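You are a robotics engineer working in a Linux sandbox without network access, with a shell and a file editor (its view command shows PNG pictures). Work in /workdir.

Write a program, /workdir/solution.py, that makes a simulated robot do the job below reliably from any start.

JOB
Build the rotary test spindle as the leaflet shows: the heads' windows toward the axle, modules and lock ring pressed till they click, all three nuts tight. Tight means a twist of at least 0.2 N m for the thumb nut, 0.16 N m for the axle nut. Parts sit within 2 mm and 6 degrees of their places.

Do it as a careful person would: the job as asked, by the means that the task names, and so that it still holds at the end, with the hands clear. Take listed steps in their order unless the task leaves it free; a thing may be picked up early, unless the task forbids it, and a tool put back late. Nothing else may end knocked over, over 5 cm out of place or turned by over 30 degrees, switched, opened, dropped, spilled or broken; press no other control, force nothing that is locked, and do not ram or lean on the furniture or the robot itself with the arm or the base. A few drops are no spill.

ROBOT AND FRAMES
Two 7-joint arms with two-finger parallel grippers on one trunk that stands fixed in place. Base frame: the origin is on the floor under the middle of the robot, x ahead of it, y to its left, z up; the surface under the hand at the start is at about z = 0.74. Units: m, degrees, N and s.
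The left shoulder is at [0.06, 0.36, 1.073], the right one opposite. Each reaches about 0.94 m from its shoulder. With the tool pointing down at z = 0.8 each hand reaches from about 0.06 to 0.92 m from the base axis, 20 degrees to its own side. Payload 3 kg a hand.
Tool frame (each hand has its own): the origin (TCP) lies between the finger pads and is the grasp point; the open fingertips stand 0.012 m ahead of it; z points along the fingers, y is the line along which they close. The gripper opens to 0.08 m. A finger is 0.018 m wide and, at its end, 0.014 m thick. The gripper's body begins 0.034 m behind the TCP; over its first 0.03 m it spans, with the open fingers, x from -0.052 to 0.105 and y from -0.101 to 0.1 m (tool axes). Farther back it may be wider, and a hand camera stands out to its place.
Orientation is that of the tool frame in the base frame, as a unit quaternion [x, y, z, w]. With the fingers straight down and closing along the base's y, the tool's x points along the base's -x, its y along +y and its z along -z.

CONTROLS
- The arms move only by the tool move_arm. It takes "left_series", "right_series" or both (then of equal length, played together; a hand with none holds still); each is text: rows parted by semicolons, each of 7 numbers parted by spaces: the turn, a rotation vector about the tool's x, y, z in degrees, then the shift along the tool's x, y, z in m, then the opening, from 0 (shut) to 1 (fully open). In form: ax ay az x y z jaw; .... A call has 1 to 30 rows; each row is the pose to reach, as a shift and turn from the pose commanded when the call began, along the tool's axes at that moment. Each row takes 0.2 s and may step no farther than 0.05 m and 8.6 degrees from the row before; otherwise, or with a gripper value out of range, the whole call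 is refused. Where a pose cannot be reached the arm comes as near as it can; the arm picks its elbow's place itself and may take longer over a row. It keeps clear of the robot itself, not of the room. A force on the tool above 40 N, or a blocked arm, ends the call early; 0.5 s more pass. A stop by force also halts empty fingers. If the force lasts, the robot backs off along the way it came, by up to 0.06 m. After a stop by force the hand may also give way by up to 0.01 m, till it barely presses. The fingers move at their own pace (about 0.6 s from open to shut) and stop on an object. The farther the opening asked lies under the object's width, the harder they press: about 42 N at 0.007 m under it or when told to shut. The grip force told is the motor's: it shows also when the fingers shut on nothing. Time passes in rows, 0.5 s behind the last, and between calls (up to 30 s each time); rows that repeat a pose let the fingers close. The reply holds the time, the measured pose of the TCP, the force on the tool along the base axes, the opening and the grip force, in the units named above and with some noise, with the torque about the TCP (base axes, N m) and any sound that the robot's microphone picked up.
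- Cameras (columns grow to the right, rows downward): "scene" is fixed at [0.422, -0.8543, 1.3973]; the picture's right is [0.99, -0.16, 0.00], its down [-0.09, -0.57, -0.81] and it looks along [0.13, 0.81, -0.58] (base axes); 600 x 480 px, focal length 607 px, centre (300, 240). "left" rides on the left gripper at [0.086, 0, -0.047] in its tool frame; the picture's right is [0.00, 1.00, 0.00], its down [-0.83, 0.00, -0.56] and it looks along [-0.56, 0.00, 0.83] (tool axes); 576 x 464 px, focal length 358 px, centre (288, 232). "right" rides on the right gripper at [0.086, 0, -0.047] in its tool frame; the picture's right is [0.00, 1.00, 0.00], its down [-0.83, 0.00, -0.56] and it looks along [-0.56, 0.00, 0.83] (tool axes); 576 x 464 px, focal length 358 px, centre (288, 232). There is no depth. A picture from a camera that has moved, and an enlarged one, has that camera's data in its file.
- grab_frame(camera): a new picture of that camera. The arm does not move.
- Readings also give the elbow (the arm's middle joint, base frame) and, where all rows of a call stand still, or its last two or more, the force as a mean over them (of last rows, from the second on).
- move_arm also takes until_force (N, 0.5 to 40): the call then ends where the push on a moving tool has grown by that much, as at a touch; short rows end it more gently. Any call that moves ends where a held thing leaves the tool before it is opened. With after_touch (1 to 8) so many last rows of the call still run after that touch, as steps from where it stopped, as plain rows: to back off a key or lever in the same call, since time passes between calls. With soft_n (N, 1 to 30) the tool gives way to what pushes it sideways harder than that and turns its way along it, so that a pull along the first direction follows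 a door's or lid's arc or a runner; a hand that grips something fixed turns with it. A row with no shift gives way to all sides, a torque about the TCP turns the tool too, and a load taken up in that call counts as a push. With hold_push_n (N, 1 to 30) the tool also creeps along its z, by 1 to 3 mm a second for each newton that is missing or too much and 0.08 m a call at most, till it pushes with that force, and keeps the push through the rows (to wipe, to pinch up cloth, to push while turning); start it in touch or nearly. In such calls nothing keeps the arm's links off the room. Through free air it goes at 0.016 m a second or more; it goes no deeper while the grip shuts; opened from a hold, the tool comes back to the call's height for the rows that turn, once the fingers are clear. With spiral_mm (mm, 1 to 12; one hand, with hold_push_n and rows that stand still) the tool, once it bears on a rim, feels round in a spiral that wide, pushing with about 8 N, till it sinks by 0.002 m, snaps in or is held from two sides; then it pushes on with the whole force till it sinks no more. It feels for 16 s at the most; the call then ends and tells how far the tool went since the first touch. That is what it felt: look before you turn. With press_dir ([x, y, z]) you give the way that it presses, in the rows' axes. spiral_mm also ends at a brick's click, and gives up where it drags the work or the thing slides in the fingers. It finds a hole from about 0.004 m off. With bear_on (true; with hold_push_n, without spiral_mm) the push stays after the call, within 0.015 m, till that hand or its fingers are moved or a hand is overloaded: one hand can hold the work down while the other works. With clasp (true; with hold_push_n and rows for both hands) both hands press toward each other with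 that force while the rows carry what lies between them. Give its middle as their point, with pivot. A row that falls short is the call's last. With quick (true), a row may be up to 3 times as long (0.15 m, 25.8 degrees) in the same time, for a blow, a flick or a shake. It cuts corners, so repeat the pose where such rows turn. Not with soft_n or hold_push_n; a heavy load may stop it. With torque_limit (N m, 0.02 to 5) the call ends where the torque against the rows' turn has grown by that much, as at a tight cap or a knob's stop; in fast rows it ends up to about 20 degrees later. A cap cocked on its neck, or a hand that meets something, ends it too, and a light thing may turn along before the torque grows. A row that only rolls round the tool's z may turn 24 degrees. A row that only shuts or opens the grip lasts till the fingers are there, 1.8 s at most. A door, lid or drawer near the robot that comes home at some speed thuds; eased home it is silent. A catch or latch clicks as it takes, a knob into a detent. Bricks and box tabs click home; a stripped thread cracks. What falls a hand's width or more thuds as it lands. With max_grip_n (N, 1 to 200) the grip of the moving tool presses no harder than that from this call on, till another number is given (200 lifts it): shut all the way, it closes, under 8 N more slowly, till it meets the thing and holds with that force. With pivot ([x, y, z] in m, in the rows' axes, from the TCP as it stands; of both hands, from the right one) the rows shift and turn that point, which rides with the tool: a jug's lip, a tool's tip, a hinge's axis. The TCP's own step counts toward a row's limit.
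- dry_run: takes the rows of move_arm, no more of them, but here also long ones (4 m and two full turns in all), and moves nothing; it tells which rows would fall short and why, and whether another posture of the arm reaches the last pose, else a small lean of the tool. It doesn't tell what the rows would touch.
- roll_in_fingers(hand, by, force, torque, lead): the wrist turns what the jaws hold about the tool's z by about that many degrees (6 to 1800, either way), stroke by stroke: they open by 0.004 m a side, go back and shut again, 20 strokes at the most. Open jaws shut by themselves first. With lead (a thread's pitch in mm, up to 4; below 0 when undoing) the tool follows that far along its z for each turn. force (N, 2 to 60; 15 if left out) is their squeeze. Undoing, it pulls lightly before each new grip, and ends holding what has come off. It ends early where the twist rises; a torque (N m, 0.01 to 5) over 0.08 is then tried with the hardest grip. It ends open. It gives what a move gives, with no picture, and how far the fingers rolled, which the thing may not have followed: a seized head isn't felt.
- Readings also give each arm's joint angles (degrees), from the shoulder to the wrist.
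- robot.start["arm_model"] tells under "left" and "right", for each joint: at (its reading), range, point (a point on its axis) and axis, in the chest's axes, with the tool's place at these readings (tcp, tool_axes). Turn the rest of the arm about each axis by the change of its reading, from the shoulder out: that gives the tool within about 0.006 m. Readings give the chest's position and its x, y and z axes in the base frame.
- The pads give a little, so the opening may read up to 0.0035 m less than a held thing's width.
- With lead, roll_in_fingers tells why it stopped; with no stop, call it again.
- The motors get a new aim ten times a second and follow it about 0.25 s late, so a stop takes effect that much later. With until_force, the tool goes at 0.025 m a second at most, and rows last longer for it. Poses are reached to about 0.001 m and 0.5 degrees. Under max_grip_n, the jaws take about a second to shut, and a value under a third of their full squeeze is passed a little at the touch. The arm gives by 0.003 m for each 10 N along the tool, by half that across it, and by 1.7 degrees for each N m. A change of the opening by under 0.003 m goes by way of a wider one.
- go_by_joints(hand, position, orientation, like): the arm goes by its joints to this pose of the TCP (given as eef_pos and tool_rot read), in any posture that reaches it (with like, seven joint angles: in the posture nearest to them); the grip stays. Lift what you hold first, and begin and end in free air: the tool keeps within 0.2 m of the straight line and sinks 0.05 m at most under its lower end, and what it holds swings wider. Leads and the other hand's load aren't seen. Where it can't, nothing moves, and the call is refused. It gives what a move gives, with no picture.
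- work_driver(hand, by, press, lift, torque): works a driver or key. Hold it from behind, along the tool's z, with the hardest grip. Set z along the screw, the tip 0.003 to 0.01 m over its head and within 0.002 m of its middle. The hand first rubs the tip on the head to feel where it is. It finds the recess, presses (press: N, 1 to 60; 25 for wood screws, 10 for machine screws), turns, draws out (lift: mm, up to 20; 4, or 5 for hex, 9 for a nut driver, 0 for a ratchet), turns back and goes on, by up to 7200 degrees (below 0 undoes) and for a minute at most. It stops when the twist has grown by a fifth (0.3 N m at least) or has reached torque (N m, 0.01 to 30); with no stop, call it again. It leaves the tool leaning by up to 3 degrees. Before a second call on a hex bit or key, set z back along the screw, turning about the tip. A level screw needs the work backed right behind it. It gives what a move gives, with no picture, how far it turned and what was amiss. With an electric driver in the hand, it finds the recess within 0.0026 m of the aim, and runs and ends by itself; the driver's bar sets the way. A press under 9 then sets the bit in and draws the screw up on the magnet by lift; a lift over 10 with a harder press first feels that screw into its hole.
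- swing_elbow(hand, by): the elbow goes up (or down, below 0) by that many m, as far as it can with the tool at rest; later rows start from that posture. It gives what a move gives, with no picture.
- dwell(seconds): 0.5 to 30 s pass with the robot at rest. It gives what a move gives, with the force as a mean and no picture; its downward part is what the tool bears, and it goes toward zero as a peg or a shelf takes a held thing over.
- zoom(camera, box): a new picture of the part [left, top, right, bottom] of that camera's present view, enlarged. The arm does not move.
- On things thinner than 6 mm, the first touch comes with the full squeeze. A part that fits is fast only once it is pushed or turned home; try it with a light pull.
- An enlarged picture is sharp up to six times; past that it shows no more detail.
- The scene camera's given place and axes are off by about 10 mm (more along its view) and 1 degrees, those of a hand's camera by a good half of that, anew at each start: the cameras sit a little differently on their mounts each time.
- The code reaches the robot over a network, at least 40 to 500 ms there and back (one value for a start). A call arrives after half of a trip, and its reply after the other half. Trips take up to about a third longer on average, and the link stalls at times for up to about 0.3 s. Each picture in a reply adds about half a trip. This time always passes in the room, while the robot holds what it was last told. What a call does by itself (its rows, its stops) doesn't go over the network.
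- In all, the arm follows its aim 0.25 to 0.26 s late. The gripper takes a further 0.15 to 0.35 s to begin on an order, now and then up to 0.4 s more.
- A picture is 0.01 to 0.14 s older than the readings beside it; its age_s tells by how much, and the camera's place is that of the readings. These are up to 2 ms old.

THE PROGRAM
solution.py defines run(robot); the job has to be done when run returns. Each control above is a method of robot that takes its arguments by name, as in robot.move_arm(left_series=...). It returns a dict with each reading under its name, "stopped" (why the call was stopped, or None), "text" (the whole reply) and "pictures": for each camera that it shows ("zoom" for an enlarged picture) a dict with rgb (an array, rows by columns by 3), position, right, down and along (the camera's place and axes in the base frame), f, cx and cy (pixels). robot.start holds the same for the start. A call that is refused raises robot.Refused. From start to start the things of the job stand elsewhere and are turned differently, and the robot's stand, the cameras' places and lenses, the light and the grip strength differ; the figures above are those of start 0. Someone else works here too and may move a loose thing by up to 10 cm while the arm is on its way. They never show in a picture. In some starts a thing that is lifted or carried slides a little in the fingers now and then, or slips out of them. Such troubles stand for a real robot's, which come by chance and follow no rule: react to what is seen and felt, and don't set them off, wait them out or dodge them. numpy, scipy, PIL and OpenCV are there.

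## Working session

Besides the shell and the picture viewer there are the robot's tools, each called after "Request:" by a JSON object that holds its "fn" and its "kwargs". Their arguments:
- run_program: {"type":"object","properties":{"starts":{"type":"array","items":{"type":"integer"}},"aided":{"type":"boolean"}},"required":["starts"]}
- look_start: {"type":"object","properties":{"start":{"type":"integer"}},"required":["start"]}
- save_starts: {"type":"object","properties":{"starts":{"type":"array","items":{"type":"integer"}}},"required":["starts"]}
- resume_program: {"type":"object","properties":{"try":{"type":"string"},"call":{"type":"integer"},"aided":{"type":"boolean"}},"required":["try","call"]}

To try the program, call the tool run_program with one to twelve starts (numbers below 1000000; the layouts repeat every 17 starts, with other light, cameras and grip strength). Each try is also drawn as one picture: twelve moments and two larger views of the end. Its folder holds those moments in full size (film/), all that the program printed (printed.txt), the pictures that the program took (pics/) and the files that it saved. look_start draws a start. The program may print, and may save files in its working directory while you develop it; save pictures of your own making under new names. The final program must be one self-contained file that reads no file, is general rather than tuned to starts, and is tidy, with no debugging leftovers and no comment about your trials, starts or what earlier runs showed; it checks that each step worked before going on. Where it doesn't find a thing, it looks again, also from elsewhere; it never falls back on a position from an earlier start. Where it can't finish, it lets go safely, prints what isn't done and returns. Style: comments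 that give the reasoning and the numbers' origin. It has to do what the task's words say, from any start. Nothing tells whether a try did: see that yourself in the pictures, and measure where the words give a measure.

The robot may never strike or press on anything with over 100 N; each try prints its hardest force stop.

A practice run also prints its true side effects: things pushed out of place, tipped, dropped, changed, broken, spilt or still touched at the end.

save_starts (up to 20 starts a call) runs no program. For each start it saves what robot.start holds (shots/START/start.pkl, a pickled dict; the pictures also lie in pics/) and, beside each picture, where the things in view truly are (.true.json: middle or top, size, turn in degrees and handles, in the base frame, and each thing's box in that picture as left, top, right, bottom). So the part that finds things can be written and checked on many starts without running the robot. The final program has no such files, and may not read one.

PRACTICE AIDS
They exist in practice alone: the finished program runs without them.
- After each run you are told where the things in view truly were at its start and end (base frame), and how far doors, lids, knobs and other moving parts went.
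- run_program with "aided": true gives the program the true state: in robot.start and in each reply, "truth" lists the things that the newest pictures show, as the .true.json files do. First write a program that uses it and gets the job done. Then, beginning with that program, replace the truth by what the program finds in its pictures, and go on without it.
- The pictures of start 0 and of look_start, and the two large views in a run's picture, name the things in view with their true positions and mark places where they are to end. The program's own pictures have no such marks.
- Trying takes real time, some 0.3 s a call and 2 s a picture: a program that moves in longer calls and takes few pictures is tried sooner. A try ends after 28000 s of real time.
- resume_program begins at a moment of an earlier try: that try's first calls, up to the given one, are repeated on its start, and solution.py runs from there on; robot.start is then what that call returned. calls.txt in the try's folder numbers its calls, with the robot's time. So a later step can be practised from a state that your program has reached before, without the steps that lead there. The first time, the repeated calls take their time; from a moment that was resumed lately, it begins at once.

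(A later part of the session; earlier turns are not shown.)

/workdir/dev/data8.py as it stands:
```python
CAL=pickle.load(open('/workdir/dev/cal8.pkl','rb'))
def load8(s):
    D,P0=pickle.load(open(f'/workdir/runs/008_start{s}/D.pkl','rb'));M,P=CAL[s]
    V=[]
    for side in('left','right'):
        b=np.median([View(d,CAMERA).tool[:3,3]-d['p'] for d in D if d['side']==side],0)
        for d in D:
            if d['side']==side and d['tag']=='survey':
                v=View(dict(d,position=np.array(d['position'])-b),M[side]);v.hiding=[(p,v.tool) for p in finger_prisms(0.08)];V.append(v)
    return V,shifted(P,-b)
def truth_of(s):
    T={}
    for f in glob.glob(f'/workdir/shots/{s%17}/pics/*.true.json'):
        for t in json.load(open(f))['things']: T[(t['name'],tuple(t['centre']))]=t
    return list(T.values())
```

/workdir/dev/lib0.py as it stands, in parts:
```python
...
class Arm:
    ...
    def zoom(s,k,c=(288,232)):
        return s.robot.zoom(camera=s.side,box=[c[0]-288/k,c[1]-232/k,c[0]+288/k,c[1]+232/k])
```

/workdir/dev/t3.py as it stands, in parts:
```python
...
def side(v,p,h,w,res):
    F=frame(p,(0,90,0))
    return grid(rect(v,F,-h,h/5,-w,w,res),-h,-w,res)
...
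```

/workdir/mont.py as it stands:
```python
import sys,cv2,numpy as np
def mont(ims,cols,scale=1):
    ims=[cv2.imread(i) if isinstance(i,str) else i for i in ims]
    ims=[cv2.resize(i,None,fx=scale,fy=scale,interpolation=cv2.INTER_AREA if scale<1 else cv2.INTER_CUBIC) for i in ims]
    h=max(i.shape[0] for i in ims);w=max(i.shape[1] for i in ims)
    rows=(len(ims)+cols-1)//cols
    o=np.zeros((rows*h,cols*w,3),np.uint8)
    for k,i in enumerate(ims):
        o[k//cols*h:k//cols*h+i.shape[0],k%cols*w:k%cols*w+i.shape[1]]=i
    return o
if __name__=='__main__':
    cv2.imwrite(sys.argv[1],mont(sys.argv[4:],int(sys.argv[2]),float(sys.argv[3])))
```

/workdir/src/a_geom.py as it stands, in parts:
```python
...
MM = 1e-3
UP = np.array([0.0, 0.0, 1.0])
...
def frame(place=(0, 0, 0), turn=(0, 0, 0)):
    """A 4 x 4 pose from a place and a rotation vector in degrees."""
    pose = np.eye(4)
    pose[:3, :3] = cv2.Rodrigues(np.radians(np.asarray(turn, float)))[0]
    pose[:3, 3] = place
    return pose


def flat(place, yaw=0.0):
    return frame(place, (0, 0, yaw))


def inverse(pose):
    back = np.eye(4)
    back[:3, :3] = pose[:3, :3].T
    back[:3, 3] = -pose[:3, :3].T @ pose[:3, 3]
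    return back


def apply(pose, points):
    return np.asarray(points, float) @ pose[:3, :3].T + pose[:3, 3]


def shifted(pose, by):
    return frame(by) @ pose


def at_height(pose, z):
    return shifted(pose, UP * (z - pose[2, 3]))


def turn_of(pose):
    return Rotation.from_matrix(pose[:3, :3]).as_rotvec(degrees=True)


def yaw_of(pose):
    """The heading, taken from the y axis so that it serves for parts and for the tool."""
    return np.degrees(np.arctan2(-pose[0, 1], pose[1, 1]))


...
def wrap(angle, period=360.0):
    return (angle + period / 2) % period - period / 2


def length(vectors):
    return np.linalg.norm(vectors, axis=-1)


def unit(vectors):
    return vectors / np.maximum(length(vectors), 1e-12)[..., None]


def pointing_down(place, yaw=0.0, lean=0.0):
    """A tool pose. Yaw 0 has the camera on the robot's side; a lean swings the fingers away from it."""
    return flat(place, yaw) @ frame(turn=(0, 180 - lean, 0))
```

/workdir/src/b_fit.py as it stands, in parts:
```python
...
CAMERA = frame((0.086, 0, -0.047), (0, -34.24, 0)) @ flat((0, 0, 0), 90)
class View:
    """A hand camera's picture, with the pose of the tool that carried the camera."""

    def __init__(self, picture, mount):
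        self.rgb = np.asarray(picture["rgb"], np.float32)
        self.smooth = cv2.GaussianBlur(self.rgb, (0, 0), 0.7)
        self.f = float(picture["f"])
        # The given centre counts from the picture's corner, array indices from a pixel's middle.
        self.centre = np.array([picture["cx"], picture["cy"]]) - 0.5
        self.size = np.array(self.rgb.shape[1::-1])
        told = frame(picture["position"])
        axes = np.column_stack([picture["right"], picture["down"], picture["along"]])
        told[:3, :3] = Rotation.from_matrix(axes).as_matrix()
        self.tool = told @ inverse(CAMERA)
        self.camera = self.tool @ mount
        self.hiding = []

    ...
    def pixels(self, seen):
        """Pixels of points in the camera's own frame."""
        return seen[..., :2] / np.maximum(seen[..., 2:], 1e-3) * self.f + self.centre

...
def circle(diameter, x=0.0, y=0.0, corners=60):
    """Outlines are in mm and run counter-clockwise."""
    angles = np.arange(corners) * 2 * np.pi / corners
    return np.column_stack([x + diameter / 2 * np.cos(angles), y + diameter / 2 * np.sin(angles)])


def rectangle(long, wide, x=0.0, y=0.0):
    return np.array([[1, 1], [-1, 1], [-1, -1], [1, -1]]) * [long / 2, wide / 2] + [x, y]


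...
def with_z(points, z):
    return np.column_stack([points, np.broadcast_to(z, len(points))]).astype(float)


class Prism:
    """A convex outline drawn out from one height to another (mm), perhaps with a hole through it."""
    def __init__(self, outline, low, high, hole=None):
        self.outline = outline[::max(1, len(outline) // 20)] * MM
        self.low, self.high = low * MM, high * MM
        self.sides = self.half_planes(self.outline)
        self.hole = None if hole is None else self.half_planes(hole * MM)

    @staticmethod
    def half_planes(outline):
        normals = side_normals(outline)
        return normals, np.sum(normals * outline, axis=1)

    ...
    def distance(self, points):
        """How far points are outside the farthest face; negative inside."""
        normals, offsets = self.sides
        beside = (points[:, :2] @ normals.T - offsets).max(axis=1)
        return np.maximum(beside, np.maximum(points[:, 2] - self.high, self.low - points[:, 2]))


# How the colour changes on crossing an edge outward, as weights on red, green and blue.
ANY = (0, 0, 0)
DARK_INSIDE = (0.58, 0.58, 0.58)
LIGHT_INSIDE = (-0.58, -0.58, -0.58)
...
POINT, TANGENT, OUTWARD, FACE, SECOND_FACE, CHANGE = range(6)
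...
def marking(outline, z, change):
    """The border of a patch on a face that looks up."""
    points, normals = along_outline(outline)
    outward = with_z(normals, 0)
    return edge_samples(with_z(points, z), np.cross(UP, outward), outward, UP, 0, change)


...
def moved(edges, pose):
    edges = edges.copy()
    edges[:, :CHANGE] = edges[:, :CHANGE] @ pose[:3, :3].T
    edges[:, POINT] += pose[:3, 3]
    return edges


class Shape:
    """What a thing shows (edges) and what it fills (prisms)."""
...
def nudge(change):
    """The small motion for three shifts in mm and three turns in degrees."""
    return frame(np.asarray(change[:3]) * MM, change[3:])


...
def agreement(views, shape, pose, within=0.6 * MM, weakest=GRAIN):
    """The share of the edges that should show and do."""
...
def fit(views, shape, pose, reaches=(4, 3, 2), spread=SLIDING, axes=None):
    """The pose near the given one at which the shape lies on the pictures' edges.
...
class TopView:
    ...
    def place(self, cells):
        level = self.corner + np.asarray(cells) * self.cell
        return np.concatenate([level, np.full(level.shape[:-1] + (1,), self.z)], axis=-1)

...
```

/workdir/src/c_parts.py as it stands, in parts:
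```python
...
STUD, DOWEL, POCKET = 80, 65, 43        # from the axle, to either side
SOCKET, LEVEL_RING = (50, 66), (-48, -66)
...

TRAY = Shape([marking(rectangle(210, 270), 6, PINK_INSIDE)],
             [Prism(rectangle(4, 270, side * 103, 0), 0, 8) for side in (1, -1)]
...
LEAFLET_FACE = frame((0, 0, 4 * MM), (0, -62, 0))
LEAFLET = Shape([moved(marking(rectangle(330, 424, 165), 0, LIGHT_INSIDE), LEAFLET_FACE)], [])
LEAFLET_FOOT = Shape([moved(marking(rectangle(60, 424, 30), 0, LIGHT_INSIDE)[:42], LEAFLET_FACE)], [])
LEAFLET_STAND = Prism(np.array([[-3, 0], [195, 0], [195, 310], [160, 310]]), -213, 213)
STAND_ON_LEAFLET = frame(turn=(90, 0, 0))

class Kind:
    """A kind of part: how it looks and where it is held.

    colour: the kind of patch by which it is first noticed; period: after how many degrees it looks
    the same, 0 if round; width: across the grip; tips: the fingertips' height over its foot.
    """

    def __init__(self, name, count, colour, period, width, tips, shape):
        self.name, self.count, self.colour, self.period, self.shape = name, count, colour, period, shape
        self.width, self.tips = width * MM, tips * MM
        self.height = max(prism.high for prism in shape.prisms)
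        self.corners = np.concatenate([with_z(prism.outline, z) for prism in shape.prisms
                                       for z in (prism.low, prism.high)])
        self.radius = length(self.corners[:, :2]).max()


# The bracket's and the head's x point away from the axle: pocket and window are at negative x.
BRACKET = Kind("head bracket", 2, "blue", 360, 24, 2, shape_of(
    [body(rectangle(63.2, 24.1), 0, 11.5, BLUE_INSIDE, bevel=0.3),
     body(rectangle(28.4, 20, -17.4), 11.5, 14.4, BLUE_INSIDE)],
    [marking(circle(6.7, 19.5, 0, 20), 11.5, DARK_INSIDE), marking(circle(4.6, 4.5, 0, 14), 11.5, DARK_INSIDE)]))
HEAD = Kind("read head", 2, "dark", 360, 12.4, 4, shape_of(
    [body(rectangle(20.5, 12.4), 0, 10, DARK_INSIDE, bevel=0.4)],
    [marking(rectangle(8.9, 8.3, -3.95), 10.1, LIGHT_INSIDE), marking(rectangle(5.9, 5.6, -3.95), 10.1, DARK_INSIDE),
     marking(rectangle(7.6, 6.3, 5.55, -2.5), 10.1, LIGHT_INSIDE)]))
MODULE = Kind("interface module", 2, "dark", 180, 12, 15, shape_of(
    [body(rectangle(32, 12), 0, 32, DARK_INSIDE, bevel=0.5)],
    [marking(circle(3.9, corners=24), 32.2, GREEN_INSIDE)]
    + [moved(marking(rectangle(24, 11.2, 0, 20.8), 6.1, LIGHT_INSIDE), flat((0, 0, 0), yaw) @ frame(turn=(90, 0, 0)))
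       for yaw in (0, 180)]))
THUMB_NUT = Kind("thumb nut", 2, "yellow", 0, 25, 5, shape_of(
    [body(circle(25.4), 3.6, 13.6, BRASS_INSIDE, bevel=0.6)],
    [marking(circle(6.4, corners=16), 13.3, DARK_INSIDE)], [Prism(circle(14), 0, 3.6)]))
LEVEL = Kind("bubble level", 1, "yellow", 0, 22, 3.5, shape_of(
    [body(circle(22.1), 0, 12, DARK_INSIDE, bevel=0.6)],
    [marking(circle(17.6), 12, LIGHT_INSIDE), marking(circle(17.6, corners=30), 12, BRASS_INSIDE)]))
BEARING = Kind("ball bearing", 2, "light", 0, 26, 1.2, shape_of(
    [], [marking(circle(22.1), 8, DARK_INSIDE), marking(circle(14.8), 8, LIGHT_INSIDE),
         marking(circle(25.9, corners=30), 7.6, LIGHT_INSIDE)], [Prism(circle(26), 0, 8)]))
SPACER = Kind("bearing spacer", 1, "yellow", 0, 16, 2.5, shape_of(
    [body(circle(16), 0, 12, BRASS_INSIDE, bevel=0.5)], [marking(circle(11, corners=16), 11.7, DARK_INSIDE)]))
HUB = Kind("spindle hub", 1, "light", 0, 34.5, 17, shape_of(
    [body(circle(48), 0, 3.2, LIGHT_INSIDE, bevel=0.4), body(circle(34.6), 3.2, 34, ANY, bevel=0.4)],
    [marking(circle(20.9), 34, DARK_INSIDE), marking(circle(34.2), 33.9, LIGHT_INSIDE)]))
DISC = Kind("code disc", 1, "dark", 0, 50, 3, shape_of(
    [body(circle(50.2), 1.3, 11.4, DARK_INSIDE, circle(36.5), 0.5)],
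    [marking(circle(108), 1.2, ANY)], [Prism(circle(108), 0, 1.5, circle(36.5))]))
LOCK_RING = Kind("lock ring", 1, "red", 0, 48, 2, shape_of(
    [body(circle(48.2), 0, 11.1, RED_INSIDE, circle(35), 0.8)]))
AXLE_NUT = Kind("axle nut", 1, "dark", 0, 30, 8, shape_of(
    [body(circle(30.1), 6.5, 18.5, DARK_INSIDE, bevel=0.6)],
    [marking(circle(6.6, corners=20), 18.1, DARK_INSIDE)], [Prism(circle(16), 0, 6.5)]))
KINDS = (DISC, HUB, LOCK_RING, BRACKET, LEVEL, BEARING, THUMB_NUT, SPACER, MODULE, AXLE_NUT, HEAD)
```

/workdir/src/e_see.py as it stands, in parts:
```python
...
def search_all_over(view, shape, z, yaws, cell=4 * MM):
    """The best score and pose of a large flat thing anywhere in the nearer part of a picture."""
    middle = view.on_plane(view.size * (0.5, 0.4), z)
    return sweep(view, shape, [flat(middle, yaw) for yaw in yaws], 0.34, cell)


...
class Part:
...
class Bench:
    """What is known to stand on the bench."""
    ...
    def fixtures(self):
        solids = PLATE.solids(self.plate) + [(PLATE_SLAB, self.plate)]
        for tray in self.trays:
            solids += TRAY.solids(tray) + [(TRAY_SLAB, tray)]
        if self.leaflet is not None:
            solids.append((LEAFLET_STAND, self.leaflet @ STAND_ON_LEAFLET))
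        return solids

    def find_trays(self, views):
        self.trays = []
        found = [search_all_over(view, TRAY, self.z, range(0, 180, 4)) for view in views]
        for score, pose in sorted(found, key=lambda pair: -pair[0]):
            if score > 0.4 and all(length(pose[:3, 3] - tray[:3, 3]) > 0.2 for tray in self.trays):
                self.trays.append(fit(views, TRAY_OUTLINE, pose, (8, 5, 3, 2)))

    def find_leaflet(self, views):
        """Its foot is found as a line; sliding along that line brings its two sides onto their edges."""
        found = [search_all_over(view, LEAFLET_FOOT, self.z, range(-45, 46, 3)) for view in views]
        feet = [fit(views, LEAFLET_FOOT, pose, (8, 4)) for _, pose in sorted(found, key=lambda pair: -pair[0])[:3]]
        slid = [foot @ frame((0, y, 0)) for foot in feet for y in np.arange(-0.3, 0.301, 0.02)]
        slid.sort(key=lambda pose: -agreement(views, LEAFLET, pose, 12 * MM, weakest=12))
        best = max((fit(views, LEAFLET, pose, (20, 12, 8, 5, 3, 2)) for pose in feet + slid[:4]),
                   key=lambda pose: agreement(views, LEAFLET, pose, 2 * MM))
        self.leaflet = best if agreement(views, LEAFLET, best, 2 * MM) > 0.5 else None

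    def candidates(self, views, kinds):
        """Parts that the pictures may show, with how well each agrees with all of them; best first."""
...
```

View /workdir/v/a.jpg

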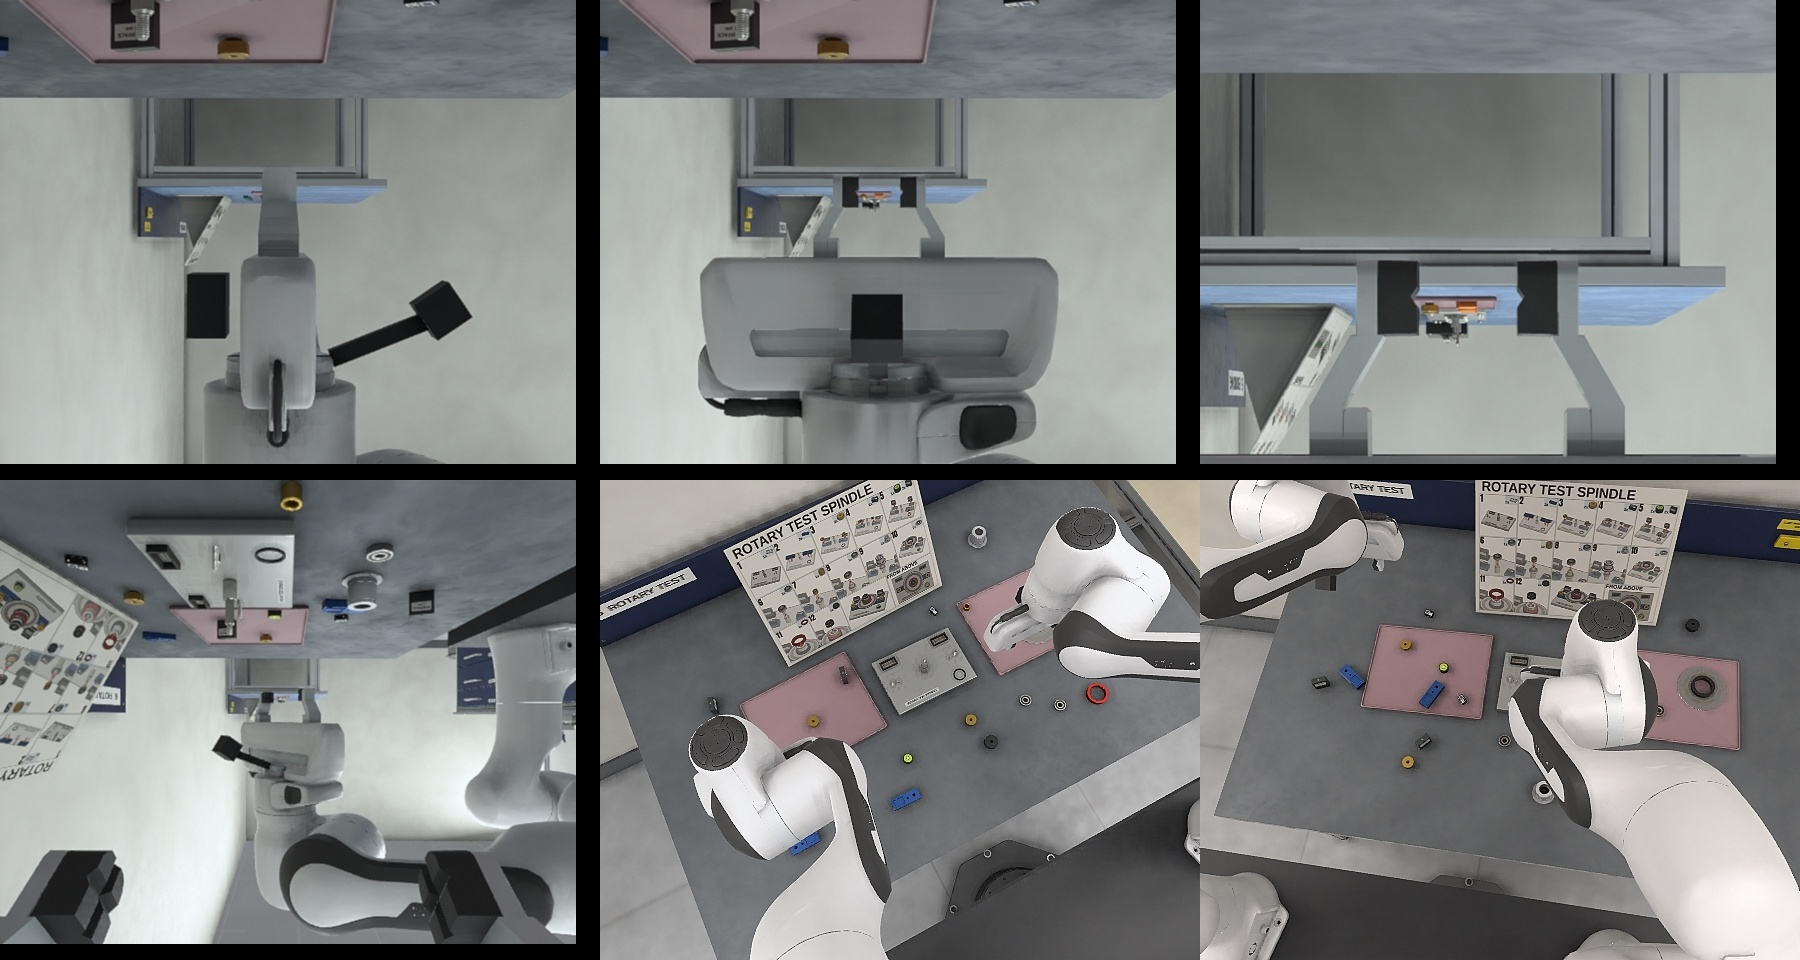

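```bash
cd /workdir && python3 - <<'E'
p='/workdir/src/b_fit.py';s=open(p).read()
s=s.replace('''    def __init__(self, picture, mount):''','''    def __init__(self, picture, mount, offset=0.0):''')
s=s.replace('''told = frame(picture["position"])''','''told = frame(np.subtract(picture["position"], offset))''')
s=s.replace('''        self.hole = None if hole is None else self.half_planes(hole * MM)
''','''        self.hole = None if hole is None else self.half_planes(hole * MM)
        self.corners = np.concatenate([with_z(self.outline, z) for z in (self.low, self.high)])
        self.middle = self.corners.mean(axis=0)
        self.radius = length(self.corners - self.middle).max()
''')
s=s.replace('''

# How the colour changes on crossing''','''

def clearance(points, solids, enough=0.02):
    """The least distance from the points to the solids (pairs of prism and pose), up to `enough`."""
    low, high = points.min(axis=0), points.max(axis=0)
    for prism, pose in solids:
        middle = apply(pose, prism.middle)
        if length(np.clip(middle, low, high) - middle) < prism.radius + enough:
            enough = min(enough, prism.distance(apply(inverse(pose), points)).min())
    return enough


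# How the colour changes on crossing''')
open(p,'w').write(s)
E
cat > src/d_arm.py <<'E'


# ------------------------------------------------------------------------- the hand
# Its sizes, in mm and in the tool frame, are from the data sheet and from pictures of one hand by the other.

OPEN = 0.08
TIPS = 0.0123       # the fingertips touch this far ahead of the TCP


def finger_prisms(opening):
    """Both fingers: the pad with its backing, then the shank that slants outward."""
    half = opening / MM / 2
    return [prism for side in (1, -1) for prism in (
        Prism(rectangle(18, 14.5, 0, side * (half + 7.25)), -6.5, TIPS / MM),
        Prism(rectangle(20, 11, 0, side * (half + 14)), -14, -6.5),
        Prism(rectangle(21, 15.5, 0, side * (half + 18.5)), -35, -14))]


def box_points(xs, ys, zs, spacing):
    """Points all over a box's faces."""
    lines = [np.linspace(low, high, int(np.ceil((high - low) / spacing)) + 1) for low, high in (xs, ys, zs)]
    points = np.stack(np.meshgrid(*lines), axis=-1).reshape(-1, 3)
    return points[np.any((points == points.min(axis=0)) | (points == points.max(axis=0)), axis=1)] * MM


FINGER_POINTS = np.concatenate([box_points(*np.column_stack([prism.corners.min(axis=0), prism.corners.max(axis=0)]) / MM, 3)
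                                for prism in finger_prisms(0)[:3]])
HAND_POINTS = np.concatenate([box_points((-21, 21), (-102, 102), (-35, -35), 5),        # the body's underside
                              box_points((-22, 22), (-102, 102), (-125, -35), 12),      # the body
                              box_points((-53, -22), (-24, 24), (-84, -42), 6),         # the box on its back
                              box_points((74, 110), (-14, 14), (-85, -49), 6),          # the camera
                              box_points((22, 74), (-8, 8), (-100, -70), 8),            # its strut
                              box_points((-44, 75), (-75, 75), (-150, -110), 25),       # the wrist and its handle
                              box_points((-46, 46), (-46, 46), (-260, -150), 25)])


def finger_points(opening):
    one = FINGER_POINTS + (0, opening / 2, 0)
    return np.concatenate([one, one * (1, -1, 1)])


# ------------------------------------------------------------------------- one arm

class Trouble(Exception):
    """A step did not work out; it may be tried again."""


def tool_angles(pose):
    """A tool pose as a heading and, after it, a lean (a level rotation vector), both in degrees."""
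    axis = np.cross(-UP, pose[:3, 2])
    lean = unit(axis) * np.degrees(np.arctan2(length(axis), -pose[2, 2]))
    return yaw_of(frame(turn=-lean) @ pose), lean


class Aim:
    """The commanded pose, from which a call's rows count. The robot doesn't tell it.

    The joints move in steps, so a reading scatters round it by 0.5 mm and 0.2 degrees. It is
    therefore carried on from call to call, and readings in free air correct it as in a Kalman filter.
    """

    SCATTER = np.diag([0.5] * 3 + [0.2] * 3) ** 2

    def __init__(self, pose):
        self.pose, self.doubt = pose, self.SCATTER

    def go(self, pose):
        lever = np.eye(6)
        lever[:3, 3:] = np.cross(np.radians(np.eye(3)), (pose[:3, 3] - self.pose[:3, 3]) / MM).T
        self.pose, self.doubt = pose, lever @ self.doubt @ lever.T + 0.002 * self.SCATTER

    def stop(self, goal, reading):
        """After a stop it lies on the row's line, as far along as the tool got."""
        way = unit(goal[:3, 3] - self.pose[:3, 3])
        self.go(shifted(self.pose, way * (way @ (reading[:3, 3] - self.pose[:3, 3]))))
        self.doubt[:3, :3] += np.outer(way, way)

    def correct(self, reading):
        miss = np.r_[(reading[:3, 3] - self.pose[:3, 3]) / MM, turn_of(reading @ inverse(self.pose))]
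        weight = np.linalg.inv(self.doubt + self.SCATTER)
        if miss @ weight @ miss > 40:       # far beyond the scatter: the track is lost
            self.pose, self.doubt = reading, self.SCATTER
            return
        here = frame(self.pose[:3, 3])
        self.pose = here @ nudge(self.doubt @ weight @ miss) @ inverse(here) @ self.pose
        self.doubt = self.doubt - self.doubt @ weight @ self.doubt


class Arm:
    STEP, TURN = 0.045, 8.0     # a row may go 0.05 m and 8.6 degrees
    GIVE = 0.3 * MM             # along the tool, for each newton

    def __init__(self, robot, side):
        self.robot, self.side = robot, side
        self.sign = 1 if side == "left" else -1
        self.shoulder = np.add(robot.start["chest position"], robot.start["arm_model"][side]["point"][0])
        self.rest = pointing_down((0.40, 0.46 * self.sign, 1.03), 0, -12)
        self.mount = CAMERA
        self.opening = OPEN
        self.read(robot.start)
        self.aim = Aim(self.pose)
        # Part of the error in the camera's data is a constant shift in the base frame.
        self.camera_offset = View(robot.start["pictures"][side], CAMERA).tool[:3, 3] - self.pose[:3, 3]

    def read(self, reply):
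        self.reply = reply
        self.pose = frame(reply[self.side + "_eef_pos"])
        self.pose[:3, :3] = Rotation.from_quat(reply[self.side + "_tool_rot"]).as_matrix()
        self.force = np.array(reply[self.side + "_force"])
        self.torque = np.array(reply[self.side + "_ft_torque"])
        self.width = reply[self.side + "_gripper_width"]
        return reply

    def look(self, at=None, radius=0.0):
        """A picture from this hand's camera, enlarged round a place if one is given."""
        if at is None:
            picture = self.robot.grab_frame(camera=self.side)["pictures"][self.side]
        else:
            whole = View(self.robot.start["pictures"][self.side], self.mount)
            seen = apply(inverse(self.pose @ self.mount), at)
            half = whole.size / 2 * np.clip(2 * radius * whole.f / seen[2] / whole.size[1], 1 / 5, 1)
            middle = np.clip(whole.pixels(seen), half, whole.size - half)
            box = np.r_[middle - half, middle + half].round(3).tolist()
            picture = self.robot.zoom(camera=self.side, box=box)["pictures"]["zoom"]
        view = View(picture, self.mount, self.camera_offset)
        view.hiding = [(finger, view.tool) for finger in finger_prisms(self.width)]
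        return view

    def bearing(self, place):
        return np.degrees(np.arctan2(place[1] - self.shoulder[1], place[0] - self.shoulder[0]))

    def wrist_turn(self, pose):
        """How far the last joint is from the middle of its range, which is 164 degrees either way."""
        wrist = apply(pose, (0, 0, -0.207))
        return wrap(tool_angles(pose)[0] - self.bearing(wrist) + 45 * self.sign)

    def stretch(self, pose):
        """From shoulder to wrist, which lies 0.207 m behind the TCP and 0.088 m beside the tool's axis."""
        to_axis = apply(pose, (0, 0, -0.207)) - self.shoulder
        along = to_axis @ pose[:3, 2]
        return np.hypot(along, length(to_axis - along * pose[:3, 2]) - 0.088)

    def reaches(self, pose):
        """Whether the pose leaves some room (fully stretched, the arm measures 0.719 m) and keeps off the other arm."""
        return 0.24 < self.stretch(pose) < 0.708 and abs(self.wrist_turn(pose)) < 152 and pose[1, 3] * self.sign > -0.27

    def between(self, start, goal, step=STEP):
        """Poses, a row apart, on the straight way; the heading goes round the way that the wrist allows."""
        (yaw, lean), (goal_yaw, goal_lean) = tool_angles(start), tool_angles(goal)
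        by_wrist = self.wrist_turn(goal) - self.wrist_turn(start)
        turn = wrap(goal_yaw - yaw)
        if abs(turn) > 12:
            turn = by_wrist + wrap(turn - by_wrist)
        shift = goal[:3, 3] - start[:3, 3]
        count = int(np.ceil(max(length(shift) / step, (abs(turn) + length(goal_lean - lean)) / self.TURN, 1)))
        return [frame(start[:3, 3] + share * shift, lean + share * (goal_lean - lean))
                @ pointing_down((0, 0, 0), yaw + share * turn) for share in np.arange(1, count + 1) / count]

    def way(self, goals, step=STEP):
        poses = [self.aim.pose]
        for goal in goals:
            poses += self.between(poses[-1], goal, step)
        return poses[1:]

    def send(self, poses, **options):
        """One call that takes the tool through these poses; tells whether it was stopped."""
        steps = [inverse(self.aim.pose) @ pose for pose in poses]
        rows = [np.r_[turn_of(step), step[:3, 3], self.opening / OPEN] for step in steps]
        series = "; ".join(" ".join(f"{number:.6f}" for number in row) for row in rows)
        stopped = self.read(self.robot.move_arm(**{self.side + "_series": series}, **options))["stopped"]
        if stopped:
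            self.aim.stop(poses[-1], self.pose)
        else:
            self.aim.go(poses[-1])
        return bool(stopped)

    def move(self, *goals, step=STEP):
        """Goes through free air by way of the goals."""
        poses = self.way(goals, step)
        for first in range(0, len(poses), 30):
            stopped = self.send(poses[first:first + 30])
            self.aim.correct(self.pose)
            if stopped:
                raise Trouble(f"the {self.side} arm was stopped: {self.reply['stopped']}")
        if length(self.pose[:3, 3] - goals[-1][:3, 3]) > 0.012:
            raise Trouble(f"the {self.side} arm fell short of its goal")

    def feel(self, goal, force=4.0, step=3 * MM):
        """Goes slowly toward the goal; tells whether it met something on the way."""
        far = length(goal[:3, 3] - self.aim.pose[:3, 3])
        return self.send(self.way([goal], max(step, far / 29)), until_force=force)

    def press(self, force, rows=8, **options):
        """Pushes straight down with this force."""
        down = (inverse(self.aim.pose)[:3, :3] @ -UP).round(4).tolist()
        self.send([self.aim.pose] * rows, hold_push_n=force, press_dir=down, **options)
        self.aim = Aim(shifted(self.aim.pose, self.pose[:3, 3] - self.aim.pose[:3, 3]
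                               - self.GIVE * self.force * (0.5, 0.5, 1)))

    def set_fingers(self, opening):
        self.opening = min(opening, OPEN)
        self.send([self.aim.pose])
E
python3 - <<'E'
p='/workdir/src/c_parts.py';s=open(p).read()
a=s.index('class Kind:');b=s.index("# The bracket's and the head's x")
s=s[:a]+'''class Kind:
    """A kind of part: how it looks and where it is held.

    colour: the kind of patch by which it is first noticed; period: after how many degrees it looks
    the same, 0 if round; widths: across y and, if it can be held that way too, across x;
    tips: the fingertips' height over its foot; along: where on its x it is held.
    """

    def __init__(self, name, count, colour, period, widths, tips, shape, along=0):
        self.name, self.count, self.colour, self.period, self.shape = name, count, colour, period, shape
        self.widths, self.tips, self.along = np.array(widths) * MM, tips * MM, along * MM
        self.corners = np.concatenate([prism.corners for prism in shape.prisms])
        self.height = self.corners[:, 2].max()
        self.radius = length(self.corners[:, :2]).max()
        self.points = np.concatenate([self.corners, shape.edges[::2, POINT]])


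'''+s[b:]
for o,n in (('360, 24, 2,','360, [24], 2,'),('360, 12.4, 4,','360, [12.4, 20.5], 4,'),('180, 12, 15,','180, [12, 32], 15,'),('0, 25, 5,','0, [25], 6,'),('0, 22, 3.5','0, [22], 3.5'),('0, 26, 1.2','0, [26], 1.5'),('0, 16, 2.5','0, [16], 2.5'),('0, 34.5, 17','0, [34.5], 17'),('0, 50, 3,','0, [50], 3,'),('0, 48, 2,','0, [48], 2,'),('0, 30, 8,','0, [30], 8,')):
    assert o in s,o;s=s.replace(o,n)
s=s.replace("marking(circle(4.6, 4.5, 0, 14), 11.5, DARK_INSIDE)]))","marking(circle(4.6, 4.5, 0, 14), 11.5, DARK_INSIDE)]),\n    along=13)")
open(p,'w').write(s)
p='/workdir/src/e_see.py';s=open(p).read()
s=s.replace('''        feet = [fit(views, LEAFLET_FOOT, pose, (8, 4)) for _, pose in sorted(found, key=lambda pair: -pair[0])[:3]]
        slid = [foot @ frame((0, y, 0)) for foot in feet for y in np.arange(-0.3, 0.301, 0.02)]
        slid.sort(key=lambda pose: -agreement(views, LEAFLET, pose, 12 * MM, weakest=12))
        best = max((fit(views, LEAFLET, pose, (20, 12, 8, 5, 3, 2)) for pose in feet + slid[:4]),
''','''        best = max((fit(views, LEAFLET, pose, (20, 12, 8, 5, 3, 2)) for _, pose in found),
''').replace('''        """Its foot is found as a line; sliding along that line brings its two sides onto their edges."""
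''','')
s+='''
    def find_parts(self, views, wanted):
        """Adds the best candidates for the wanted kinds (a list with repeats) to the loose parts."""
        wanted = list(wanted)
        for score, part in self.candidates(views, set(wanted)):
            taken = [solid for other in self.loose + self.built for solid in other.solids()] + self.fixtures()
            if part.kind in wanted and score > 0.4 and clearance(part.middle[None], taken) > 0:
                wanted.remove(part.kind)
                self.loose.append(part)
        return wanted

    def solids(self, without=None):
        parts = [solid for part in self.loose + self.built if part is not without for solid in part.solids()]
        return parts + self.fixtures() + [(BENCH_TOP, flat((0, 0, self.z)))]
'''
open(p,'w').write(s)
p='/workdir/src/c_parts.py';s=open(p).read()
s=s.replace('''TRAY = Shape(''','''BENCH_TOP = Prism(rectangle(3000, 3000), -100, 0)

TRAY = Shape(''')
open(p,'w').write(s)
E
cat > dev/t14.py <<'E'
exec(open('/workdir/dev/ba.py').read());exec(open('/workdir/dev/data8.py').read())
for s in ([int(a) for a in sys.argv[1:]] or CAL):
    V,P=load8(s);t=time.time();B=Bench(P);B.find_trays(V);B.find_leaflet(V)
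    for v in V: v.hiding+=[(LEAFLET_STAND,B.leaflet@STAND_ON_LEAFLET)]
    miss=B.find_parts(V,[k for k in KINDS for _ in range(k.count)]);T=truth_of(s);o=[]
    for p in B.loose:
        tt=min((t for t in T if t['name']==p.kind.name),key=lambda t:length(p.middle-t['centre']));d=length(p.middle-tt['centre'])*1e3
        dy=wrap(yaw_of(p.pose)-tt['yaw'],p.kind.period) if p.kind.period else 0
        if d>2 or abs(dy)>4: o.append((p.kind.name,p.middle.round(3),tt['centre'],round(dy)))
    print(s,B.leaflet[:2,3],[k.name for k in miss],o,round(time.time()-t))
    pickle.dump((B.plate,B.trays,B.leaflet,[(p.kind.name,p.pose) for p in B.loose]),open(f'/workdir/dev/bench{s}.pkl','wb'))
E
(python3 dev/t14.py 0 1 2 3 4 5 & python3 dev/t14.py 6 7 11 12 13 14; wait)
```

```text
6 [ 0.791 -0.195] [] [('thumb nut', array([0.67 , 0.16 , 0.749]), [0.669, 0.16, 0.751], 0)] 18
7 [ 0.816 -0.032] [] [('ball bearing', array([ 0.698, -0.232,  0.742]), [0.699, -0.231, 0.744], 0), ('spindle hub', array([ 0.455, -0.093,  0.755]), [0.456, -0.093, 0.757], 0), ('ball bearing', array([ 0.732, -0.013,  0.742]), [0.732, -0.012, 0.744], 0), ('code disc', array([ 0.561, -0.353,  0.748]), [0.562, -0.352, 0.75], 0), ('interface module', array([0.797, 0.366, 0.754]), [0.796, 0.366, 0.756], -3), ('head bracket', array([0.686, 0.47 , 0.745]), [0.685, 0.47, 0.747], 0), ('head bracket', array([0.761, 0.208, 0.745]), [0.759, 0.208, 0.747], -1), ('thumb nut', array([0.55 , 0.19 , 0.749]), [0.55, 0.19, 0.751], 0), ('thumb nut', array([0.4  , 0.293, 0.745]), [0.4, 0.293, 0.747], 0)] 18
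11 [ 0.8   -0.199] [] [('head bracket', array([0.829, 0.201, 0.746]), [0.827, 0.202, 0.747], 0)] 18
12 [ 0.839 -0.114] [] [] 19
0 [0.854 0.012] [] [] 21
1 [0.807 0.047] [] [] 18
2 [ 0.849 -0.046] [] [('ball bearing', array([ 0.461, -0.361,  0.744]), [0.802, -0.141, 0.744], 0)] 18
3 [0.828 0.096] [] [('spindle hub', array([ 0.916, -0.256,  0.757]), [0.915, -0.258, 0.757], 0)] 17
4 [ 0.849 -0.179] [] [] 17
5 [ 0.803 -0.008] [] [('thumb nut', array([0.511, 0.431, 0.746]), [0.511, 0.431, 0.749], 0)] 18Traceback (most recent call last):
  File "/workdir/dev/t14.py", line 4, in <module>
    for v in V: v.hiding+=[(LEAFLET_STAND,B.leaflet@STAND_ON_LEAFLET)]
                                          ~~~~~~~~~^~~~~~~~~~~~~~~~~
ValueError: matmul: Input operand 0 does not have enough dimensions (has 0, gufunc core with signature (n?,k),(k,m?)->(n?,m?) requires 1)
```

```bash
cd /workdir && cat > dev/t12.py <<'E'
exec(open('/workdir/dev/ba.py').read());exec(open('/workdir/dev/data8.py').read())
e=marking(rectangle(70, 424, 35), 0, LIGHT_INSIDE)
LEAFLET_FOOT = Shape([moved(np.concatenate([e[0:14:2],e[14:28],e[28:42:2]]+[marking(rectangle(70,212,35,y),0,LIGHT_INSIDE)[14:28] for y in(106,-106)]), LEAFLET_FACE)], [])
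for s in CAL:
    V,P=load8(s);z=P[2,3]-0.016;t=time.time()
    found=[search_all_over(v,LEAFLET_FOOT,z,np.arange(y-7,y+8,1.5)) for v in V for y in (-30,-15,0,15,30)]
    c=[]
    for sc,p in sorted(found,key=lambda x:-x[0])[:12]:
        p=fit(V,LEAFLET,p,(20,12,8,5,3,2));c.append((agreement(V,LEAFLET,p,2*MM),sc,p))
    L=max(c,key=lambda x:x[0])[2]
    print(s,'leaflet',L[:3,3],round(yaw_of(L),1),['%.2f/%.2f'%(a,b) for a,b,_ in c[:6]],round(time.time()-t,1))
E
python3 dev/t12.py
```

```text
0 leaflet [0.855 0.012 0.74 ] 3.9 ['0.89/0.94', '0.89/0.83', '0.89/0.77', '0.26/0.71', '0.28/0.68', '0.65/0.59'] 1.4
1 leaflet [0.807 0.047 0.739] 0.8 ['0.81/0.90', '0.81/0.89', '0.81/0.68', '0.26/0.67', '0.17/0.67', '0.33/0.63'] 1.4
11 leaflet [ 0.8   -0.199  0.739] -5.6 ['0.83/0.93', '0.83/0.82', '0.83/0.75', '0.29/0.71', '0.24/0.69', '0.83/0.61'] 1.4
12 leaflet [ 0.839 -0.114  0.74 ] -0.4 ['0.86/0.88', '0.86/0.84', '0.22/0.68', '0.68/0.65', '0.25/0.64', '0.67/0.62'] 1.3
13 leaflet [ 0.86  -0.184  0.74 ] -2.5 ['0.83/0.86', '0.83/0.82', '0.39/0.81', '0.48/0.68', '0.29/0.59', '0.63/0.58'] 1.3
14 leaflet [ 0.789 -0.128  0.739] -1.6 ['0.82/0.96', '0.82/0.93', '0.82/0.87', '0.27/0.71', '0.83/0.63', '0.82/0.61'] 1.4
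2 leaflet [ 0.849 -0.046  0.74 ] -1.7 ['0.86/0.86', '0.86/0.84', '0.26/0.73', '0.74/0.71', '0.23/0.71', '0.86/0.70'] 1.3
3 leaflet [0.828 0.096 0.74 ] 3.5 ['0.72/0.90', '0.72/0.89', '0.32/0.77', '0.29/0.72', '0.34/0.65', '0.55/0.59'] 1.4
4 leaflet [ 0.849 -0.179  0.74 ] -0.9 ['0.81/0.87', '0.81/0.83', '0.23/0.69', '0.24/0.68', '0.27/0.60', '0.26/0.60'] 1.4
5 leaflet [ 0.803 -0.008  0.74 ] 5.2 ['0.83/0.92', '0.83/0.79', '0.65/0.77', '0.18/0.72', '0.83/0.68', '0.25/0.65'] 1.5
6 leaflet [ 0.791 -0.195  0.739] 2.2 ['0.84/0.89', '0.83/0.84', '0.84/0.79', '0.22/0.64', '0.33/0.62', '0.74/0.58'] 1.6
7 leaflet [ 0.816 -0.032  0.738] 0.3 ['0.76/0.90', '0.76/0.84', '0.59/0.73', '0.23/0.65', '0.76/0.55', '0.38/0.55'] 1.6
```

```bash
cd /workdir && python3 - <<'E'
p='/workdir/src/c_parts.py';s=open(p).read()
s=s.replace('''LEAFLET_FOOT = Shape([moved(marking(rectangle(60, 424, 30), 0, LIGHT_INSIDE)[:42], LEAFLET_FACE)], [])
''','''LEAFLET_FOOT = Shape([moved(marking(rectangle(70, 424, 35), 0, LIGHT_INSIDE)[samples], LEAFLET_FACE)
                      for samples in [slice(0, 42, 2)] + [slice(14, 28)] * 2], [])
''')
open(p,'w').write(s)
p='/workdir/src/e_see.py';s=open(p).read()
s=s.replace('''        found = [search_all_over(view, LEAFLET_FOOT, self.z, range(-45, 46, 3)) for view in views]
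''','''        found = [search_all_over(view, LEAFLET_FOOT, self.z, np.arange(yaw - 7, yaw + 8, 1.5))
                 for view in views for yaw in range(-30, 31, 15)]
        found = sorted(found, key=lambda pair: -pair[0])[:8]
''')
open(p,'w').write(s)
E
cat > src/f_plan.py <<'E'


# ------------------------------------------------------------------------- choosing grips and ways

class Grip:
    """A way to hold a part: the tool's pose in the part's frame, and what speaks against it."""

    def __init__(self, kind, yaw, lean, rise):
        crosswise = bool(kind.period) and yaw % 180 != 0
        self.width, self.lean = kind.widths[int(crosswise)], lean
        middle = (kind.tips + kind.height) / 2
        depth = middle - kind.tips - rise
        self.tool = pointing_down((kind.along, 0, middle), yaw, lean) @ frame((0, 0, depth - TIPS))
        self.cost = abs(lean) / 8 + rise / (1.5 * MM) + 2 * crosswise


def grips_of(kind):
    yaws = range(0, 360, 180 // len(kind.widths) if kind.period else 15)
    rises = np.arange(0, min(kind.height - kind.tips - 2.5 * MM, 7 * MM), 1.5 * MM)
    leans = (0, 8, -8, 15, -15, 22, -22, 30, -30)
    return sorted((Grip(kind, *choice) for choice in itertools.product(yaws, leans, rises)), key=lambda grip: grip.cost)


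class Stance:
    """The hand at a part: its pose, how wide it may open there, and what speaks against it."""

    # The fingers' gap to the part and their room to all sides, from ample to tight.
    FITS = ((5 * MM, 4 * MM), (4 * MM, 1.5 * MM), (2 * MM, 0.5 * MM))

    def __init__(self, bench, arm, part, pose, grip):
        self.pose, self.tool, self.cost = pose, pose @ grip.tool, np.inf
        if not arm.reaches(self.tool):
            return
        solids = bench.solids(without=part)
        hand = apply(self.tool, HAND_POINTS)
        if clearance(hand, solids, 2 * MM) < 2 * MM or bench.near_leaflet(hand):
            return
        for rank, (gap, room) in enumerate(self.FITS):
            self.opening = grip.width + 2 * gap
            fingers = finger_points(self.opening)
            fingers = apply(self.tool, fingers + room * np.sign(fingers) * (1, 1, 0) * (fingers[:, 2:] < 0 if grip.lean else 1))
            if clearance(np.concatenate([fingers, apply(self.tool, finger_points(grip.width))]), solids, MM) > 0.7 * MM:
                self.cost = rank + arm.strain(self.tool)
                return


class Plan:
    """Which arm takes a part, by which grip, and how it stands at both ends."""

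    def __init__(self, arm, grip, take, put):
        self.arm, self.grip, self.take, self.put = arm, grip, take, put
        self.cost = grip.cost + take.cost + put.cost


def best_plan(bench, arms, part, goals, grips):
    """The easiest way to bring a part to any of these poses with one grip, or None."""
    best, puts = None, {}
    for grip, arm in itertools.product(grips, arms):
        bound = best.cost - grip.cost if best else np.inf
        if not arm.reaches(part.pose @ grip.tool) or arm.strain(part.pose @ grip.tool) >= bound:
            continue
        # A round part's grips differ only by a turn, so they share their stances at the goal.
        ends = []
        for goal in goals:
            key = (arm.side, (goal @ grip.tool + 1e-7).round(4).tobytes())
            if key not in puts:
                puts[key] = Stance(bench, arm, part, goal, grip).cost
            ends.append(puts[key])
        if min(ends) < bound:
            take = Stance(bench, arm, part, part.pose, grip)
            if take.cost + min(ends) < bound:
                best = Plan(arm, grip, take, Stance(bench, arm, part, goals[np.argmin(ends)], grip))
    return best


def free_way(bench, arm, goal, load=np.zeros((0, 3))):
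    """Poses by way of which the hand and its load (points in the tool frame) get to the goal, clear of everything."""
    points = np.concatenate([HAND_POINTS[::2], finger_points(arm.opening)[::3], finger_points(arm.width)[::3], load])
    solids = bench.solids()
    start = arm.aim.pose

    def clear(poses):
        return all(clearance(apply(pose, points), solids, 11 * MM) > 9 * MM for pose in poses)

    # It goes only as high as needed; round the leaflet it draws back toward the robot.
    for back, height in itertools.product((0, 0.08, 0.16), bench.z + np.arange(0.04, 0.2, 0.015)):
        ends = [at_height(pose, max(pose[2, 3], height)) for pose in (start, goal)]
        vias = [shifted(pose, (-min(back, max(pose[0, 3] - 0.55, 0)), 0, 0)) for pose in ends] if back else []
        way = ends[:1] + vias + ends[1:]
        if clear(way) and all(clear(arm.between(a, b, 0.015)) for a, b in zip(way, way[1:])):
            return way + [goal]
    raise Trouble("there is no free way")
E
python3 - <<'E'
p='/workdir/src/d_arm.py';s=open(p).read()
s=s.replace('''    def between(self''','''    def strain(self, pose):
        """A cost for being near the arm's limits."""
        return (self.wrist_turn(pose) / 130) ** 2 + (self.stretch(pose) / 0.68) ** 6

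    def between(self''')
s=s.replace('''        poses = [self.aim.pose]
        for goal in goals:
            poses += self.between(poses[-1], goal, step)
        return poses[1:]
''','''        """Rows through the goals; each corner is held for a row, or the lagging arm would cut it."""
        poses = [self.aim.pose]
        for goal in goals:
            if not np.allclose(goal, poses[-1], atol=1e-5):
                poses += self.between(poses[-1], goal, step) + [goal]
        return poses[1:-1] or poses
''')
open(p,'w').write(s)
p='/workdir/src/e_see.py';s=open(p).read()
s+='''
    def near_leaflet(self, points):
        return self.leaflet is not None and clearance(points, [(LEAFLET_STAND, self.leaflet @ STAND_ON_LEAFLET)]) < 0.011
'''
open(p,'w').write(s)
E
cat >> src/c_parts.py <<'E'


def seat(x, y, z, yaw=0):
    return flat(np.array([x, y, z]) * MM, yaw)


# The leaflet's steps in their order, each with the part's pose on the plate. The bracket's hole for
# the stud lies 19.5 mm from its middle. The heights add up from the axle's shoulder and the parts' sizes.
STEPS = ([(BRACKET, seat(0, side * (STUD - 19.5), 0, side * 90)) for side in (1, -1)]
         + [(THUMB_NUT, seat(0, side * STUD, 11.5)) for side in (1, -1)]
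         + [(HEAD, seat(0, side * POCKET, 11.5, side * 90)) for side in (1, -1)]
         + [(LEVEL, seat(*LEVEL_RING, 0))]
         + [(MODULE, seat(SOCKET[0], side * SOCKET[1], 1, 90)) for side in (1, -1)]
         + [(BEARING, seat(0, 0, 21.5)), (SPACER, seat(0, 0, 29.5)), (BEARING, seat(0, 0, 41.5)),
            (HUB, seat(0, 0, 19.5)), (DISC, seat(0, 0, 22.5)), (LOCK_RING, seat(0, 0, 34)),
            (AXLE_NUT, seat(0, 0, 49.5))])
E
sed -i 's/\[a-e\]_/[a-f]_/' dev/ba.py
(python3 dev/t14.py 13 & python3 dev/t14.py 14; wait) | cut -c1-200
cat > dev/t15.py <<'E'
exec(open('/workdir/dev/ba.py').read())
class R: start=pickle.load(open('/workdir/shots/0/start.pkl','rb'))
arms=[Arm(R,s) for s in('left','right')];K={k.name:k for k in KINDS}
G={k:grips_of(k) for k in KINDS}
for s in [int(a) for a in sys.argv[1:]]:
    P,tr,L,ps=pickle.load(open(f'/workdir/dev/bench{s}.pkl','rb'));B=Bench(P);B.trays=tr;B.leaflet=L;B.loose=[Part(K[n],p) for n,p in ps];o=[];t=time.time()
    for kind,st in STEPS:
        goals=[P@st@flat((0,0,0),y) for y in range(0,360,kind.period or 15)]
        gs=[g for g in G[kind] if g.lean==0 or 'nut' not in kind.name]
        c=[(best_plan(B,arms,p,goals,gs),p) for p in B.loose if p.kind is kind]
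        pl,p=min(c,key=lambda x:x[0].cost if x[0] else 99)
        tag=''
        if not pl:
            pl=best_plan(B,arms,p,[flat((0.42,0.0,0.9),y) for y in range(0,360,15)],G[kind]);tag='STAGE'
        o.append('%s:%s'%(kind.name.split()[-1],'NONE%s'%p.pose[:2,3] if not pl else '%s%s%.1f%s'%(tag,pl.arm.side[0],pl.cost,'/%d'%pl.grip.lean if pl.grip.lean else '')))
        B.loose.remove(p);B.built.append(Part(kind,P@st))
    print(s,*o,round(time.time()-t))
E
(python3 dev/t15.py 0 1 2 3 4 5 & python3 dev/t15.py 6 7 11 12 13 14; wait)
```

```text
14 [ 0.789 -0.128] [] [] 17
13 [ 0.86  -0.184] [] [] 20
0 bracket:l1.0 bracket:l3.6 nut:l1.6 nut:l2.3 head:l2.0 head:r2.1 level:l1.3 module:l0.8 module:l3.2/8 bearing:r0.5 spacer:r0.8 bearing:r0.8 hub:r0.6 disc:r0.8 ring:r1.6 nut:r0.5 3
1 bracket:l0.5 bracket:STAGEl0.9 nut:l0.3 nut:l1.4 head:l0.7 head:r4.0/8 level:l1.7 module:l0.7 module:l1.2 bearing:l0.4 spacer:r0.5 bearing:r1.7 hub:l0.4 disc:r0.5 ring:r0.8 nut:r0.6 4
2 bracket:l0.5 bracket:l3.4/8 nut:l0.6 nut:l1.3 head:l0.6 head:STAGEl5.9/22 level:l1.2 module:l0.9 module:l2.2 bearing:r0.5 spacer:l1.9 bearing:r1.7 hub:r0.6 disc:r1.0 ring:r0.9 nut:STAGEr2.3/8 3
3 bracket:l0.6 bracket:l1.7/8 nut:l0.5 nut:l0.9 head:l0.5 head:r1.9 level:l0.8 module:l1.2 module:l2.0 bearing:r0.7 spacer:r3.4 bearing:r0.7 hub:r5.3/30 disc:r0.8 ring:r0.7 nut:l0.6 4
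4 bracket:r1.4 bracket:r1.5/8 nut:r0.6 nut:STAGEl3.2/15 head:l1.3 head:STAGEl5.4/15 level:r0.3 module:l1.8 module:l8.6/-30 bearing:r0.4 spacer:r0.6 bearing:r1.5 hub:r0.3 disc:r0.7 ring:r0.3 nut:r0.3 3
5 bracket:l1.2 bracket:l1.6/8 nut:l2.2 nut:NONE[0.892 0.259] head:l1.7 head:NONE[0.58  0.464] level:l0.6 module:l0.7 module:l4.0 bearing:l0.5 spacer:l1.3 bearing:r1.0 hub:l0.5 disc:r0.7 ring:r0.4 nut:r0.5 5
6 bracket:r1.4 bracket:l4.9/15 nut:r0.4 nut:STAGEl0.4 head:r1.7 head:l4.1/8 level:r0.7 module:r0.6 module:l7.9/-30 bearing:r0.2 spacer:r0.8 bearing:r0.2 hub:r0.2 disc:r0.4 ring:r0.2 nut:r1.1 3
7 bracket:l1.3 bracket:STAGEl8.6/-30 nut:l0.3 nut:l0.7 head:l1.5 head:l2.5 level:r0.7 module:l0.9 module:l1.7 bearing:r0.7 spacer:r5.3/-22 bearing:r1.5 hub:r0.4 disc:r0.4 ring:r0.5 nut:r0.7 15
11 bracket:l1.0 bracket:STAGEl1.3 nut:l0.9 nut:l1.8 head:r1.6 head:l2.6 level:r0.6 module:l1.2 module:STAGEl5.0/30 bearing:r0.3 spacer:r2.3 bearing:r1.0 hub:r1.2/-8 disc:r0.4 ring:r0.3 nut:r0.2 4
12 bracket:l1.2 bracket:l4.7/15 nut:l1.0 nut:r1.2 head:r1.8 head:STAGEl5.1/15 level:l2.9 module:r1.4 module:l8.0/30 bearing:r1.3 spacer:r0.4 bearing:r1.3 hub:r0.4 disc:r0.7 ring:r0.6 nut:r1.3 4
13 bracket:l2.9 bracket:l4.4/15 nut:l1.4 nut:STAGEl5.0/30 head:r0.8 head:r0.7 level:r1.1 module:r1.8 module:l8.3/30 bearing:r0.5 spacer:r1.1 bearing:r1.2 hub:r0.4 disc:r0.8 ring:r0.3 nut:STAGEr2.2/8 2
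14 bracket:l1.3 bracket:l1.9/8 nut:l0.4 nut:l1.7 head:r0.5 head:STAGEl1.1 level:l5.4/15 module:l0.7 module:r0.9 bearing:r0.3 spacer:r0.3 bearing:r0.9 hub:r0.5 disc:r0.4 ring:r0.3 nut:r0.8 4
```

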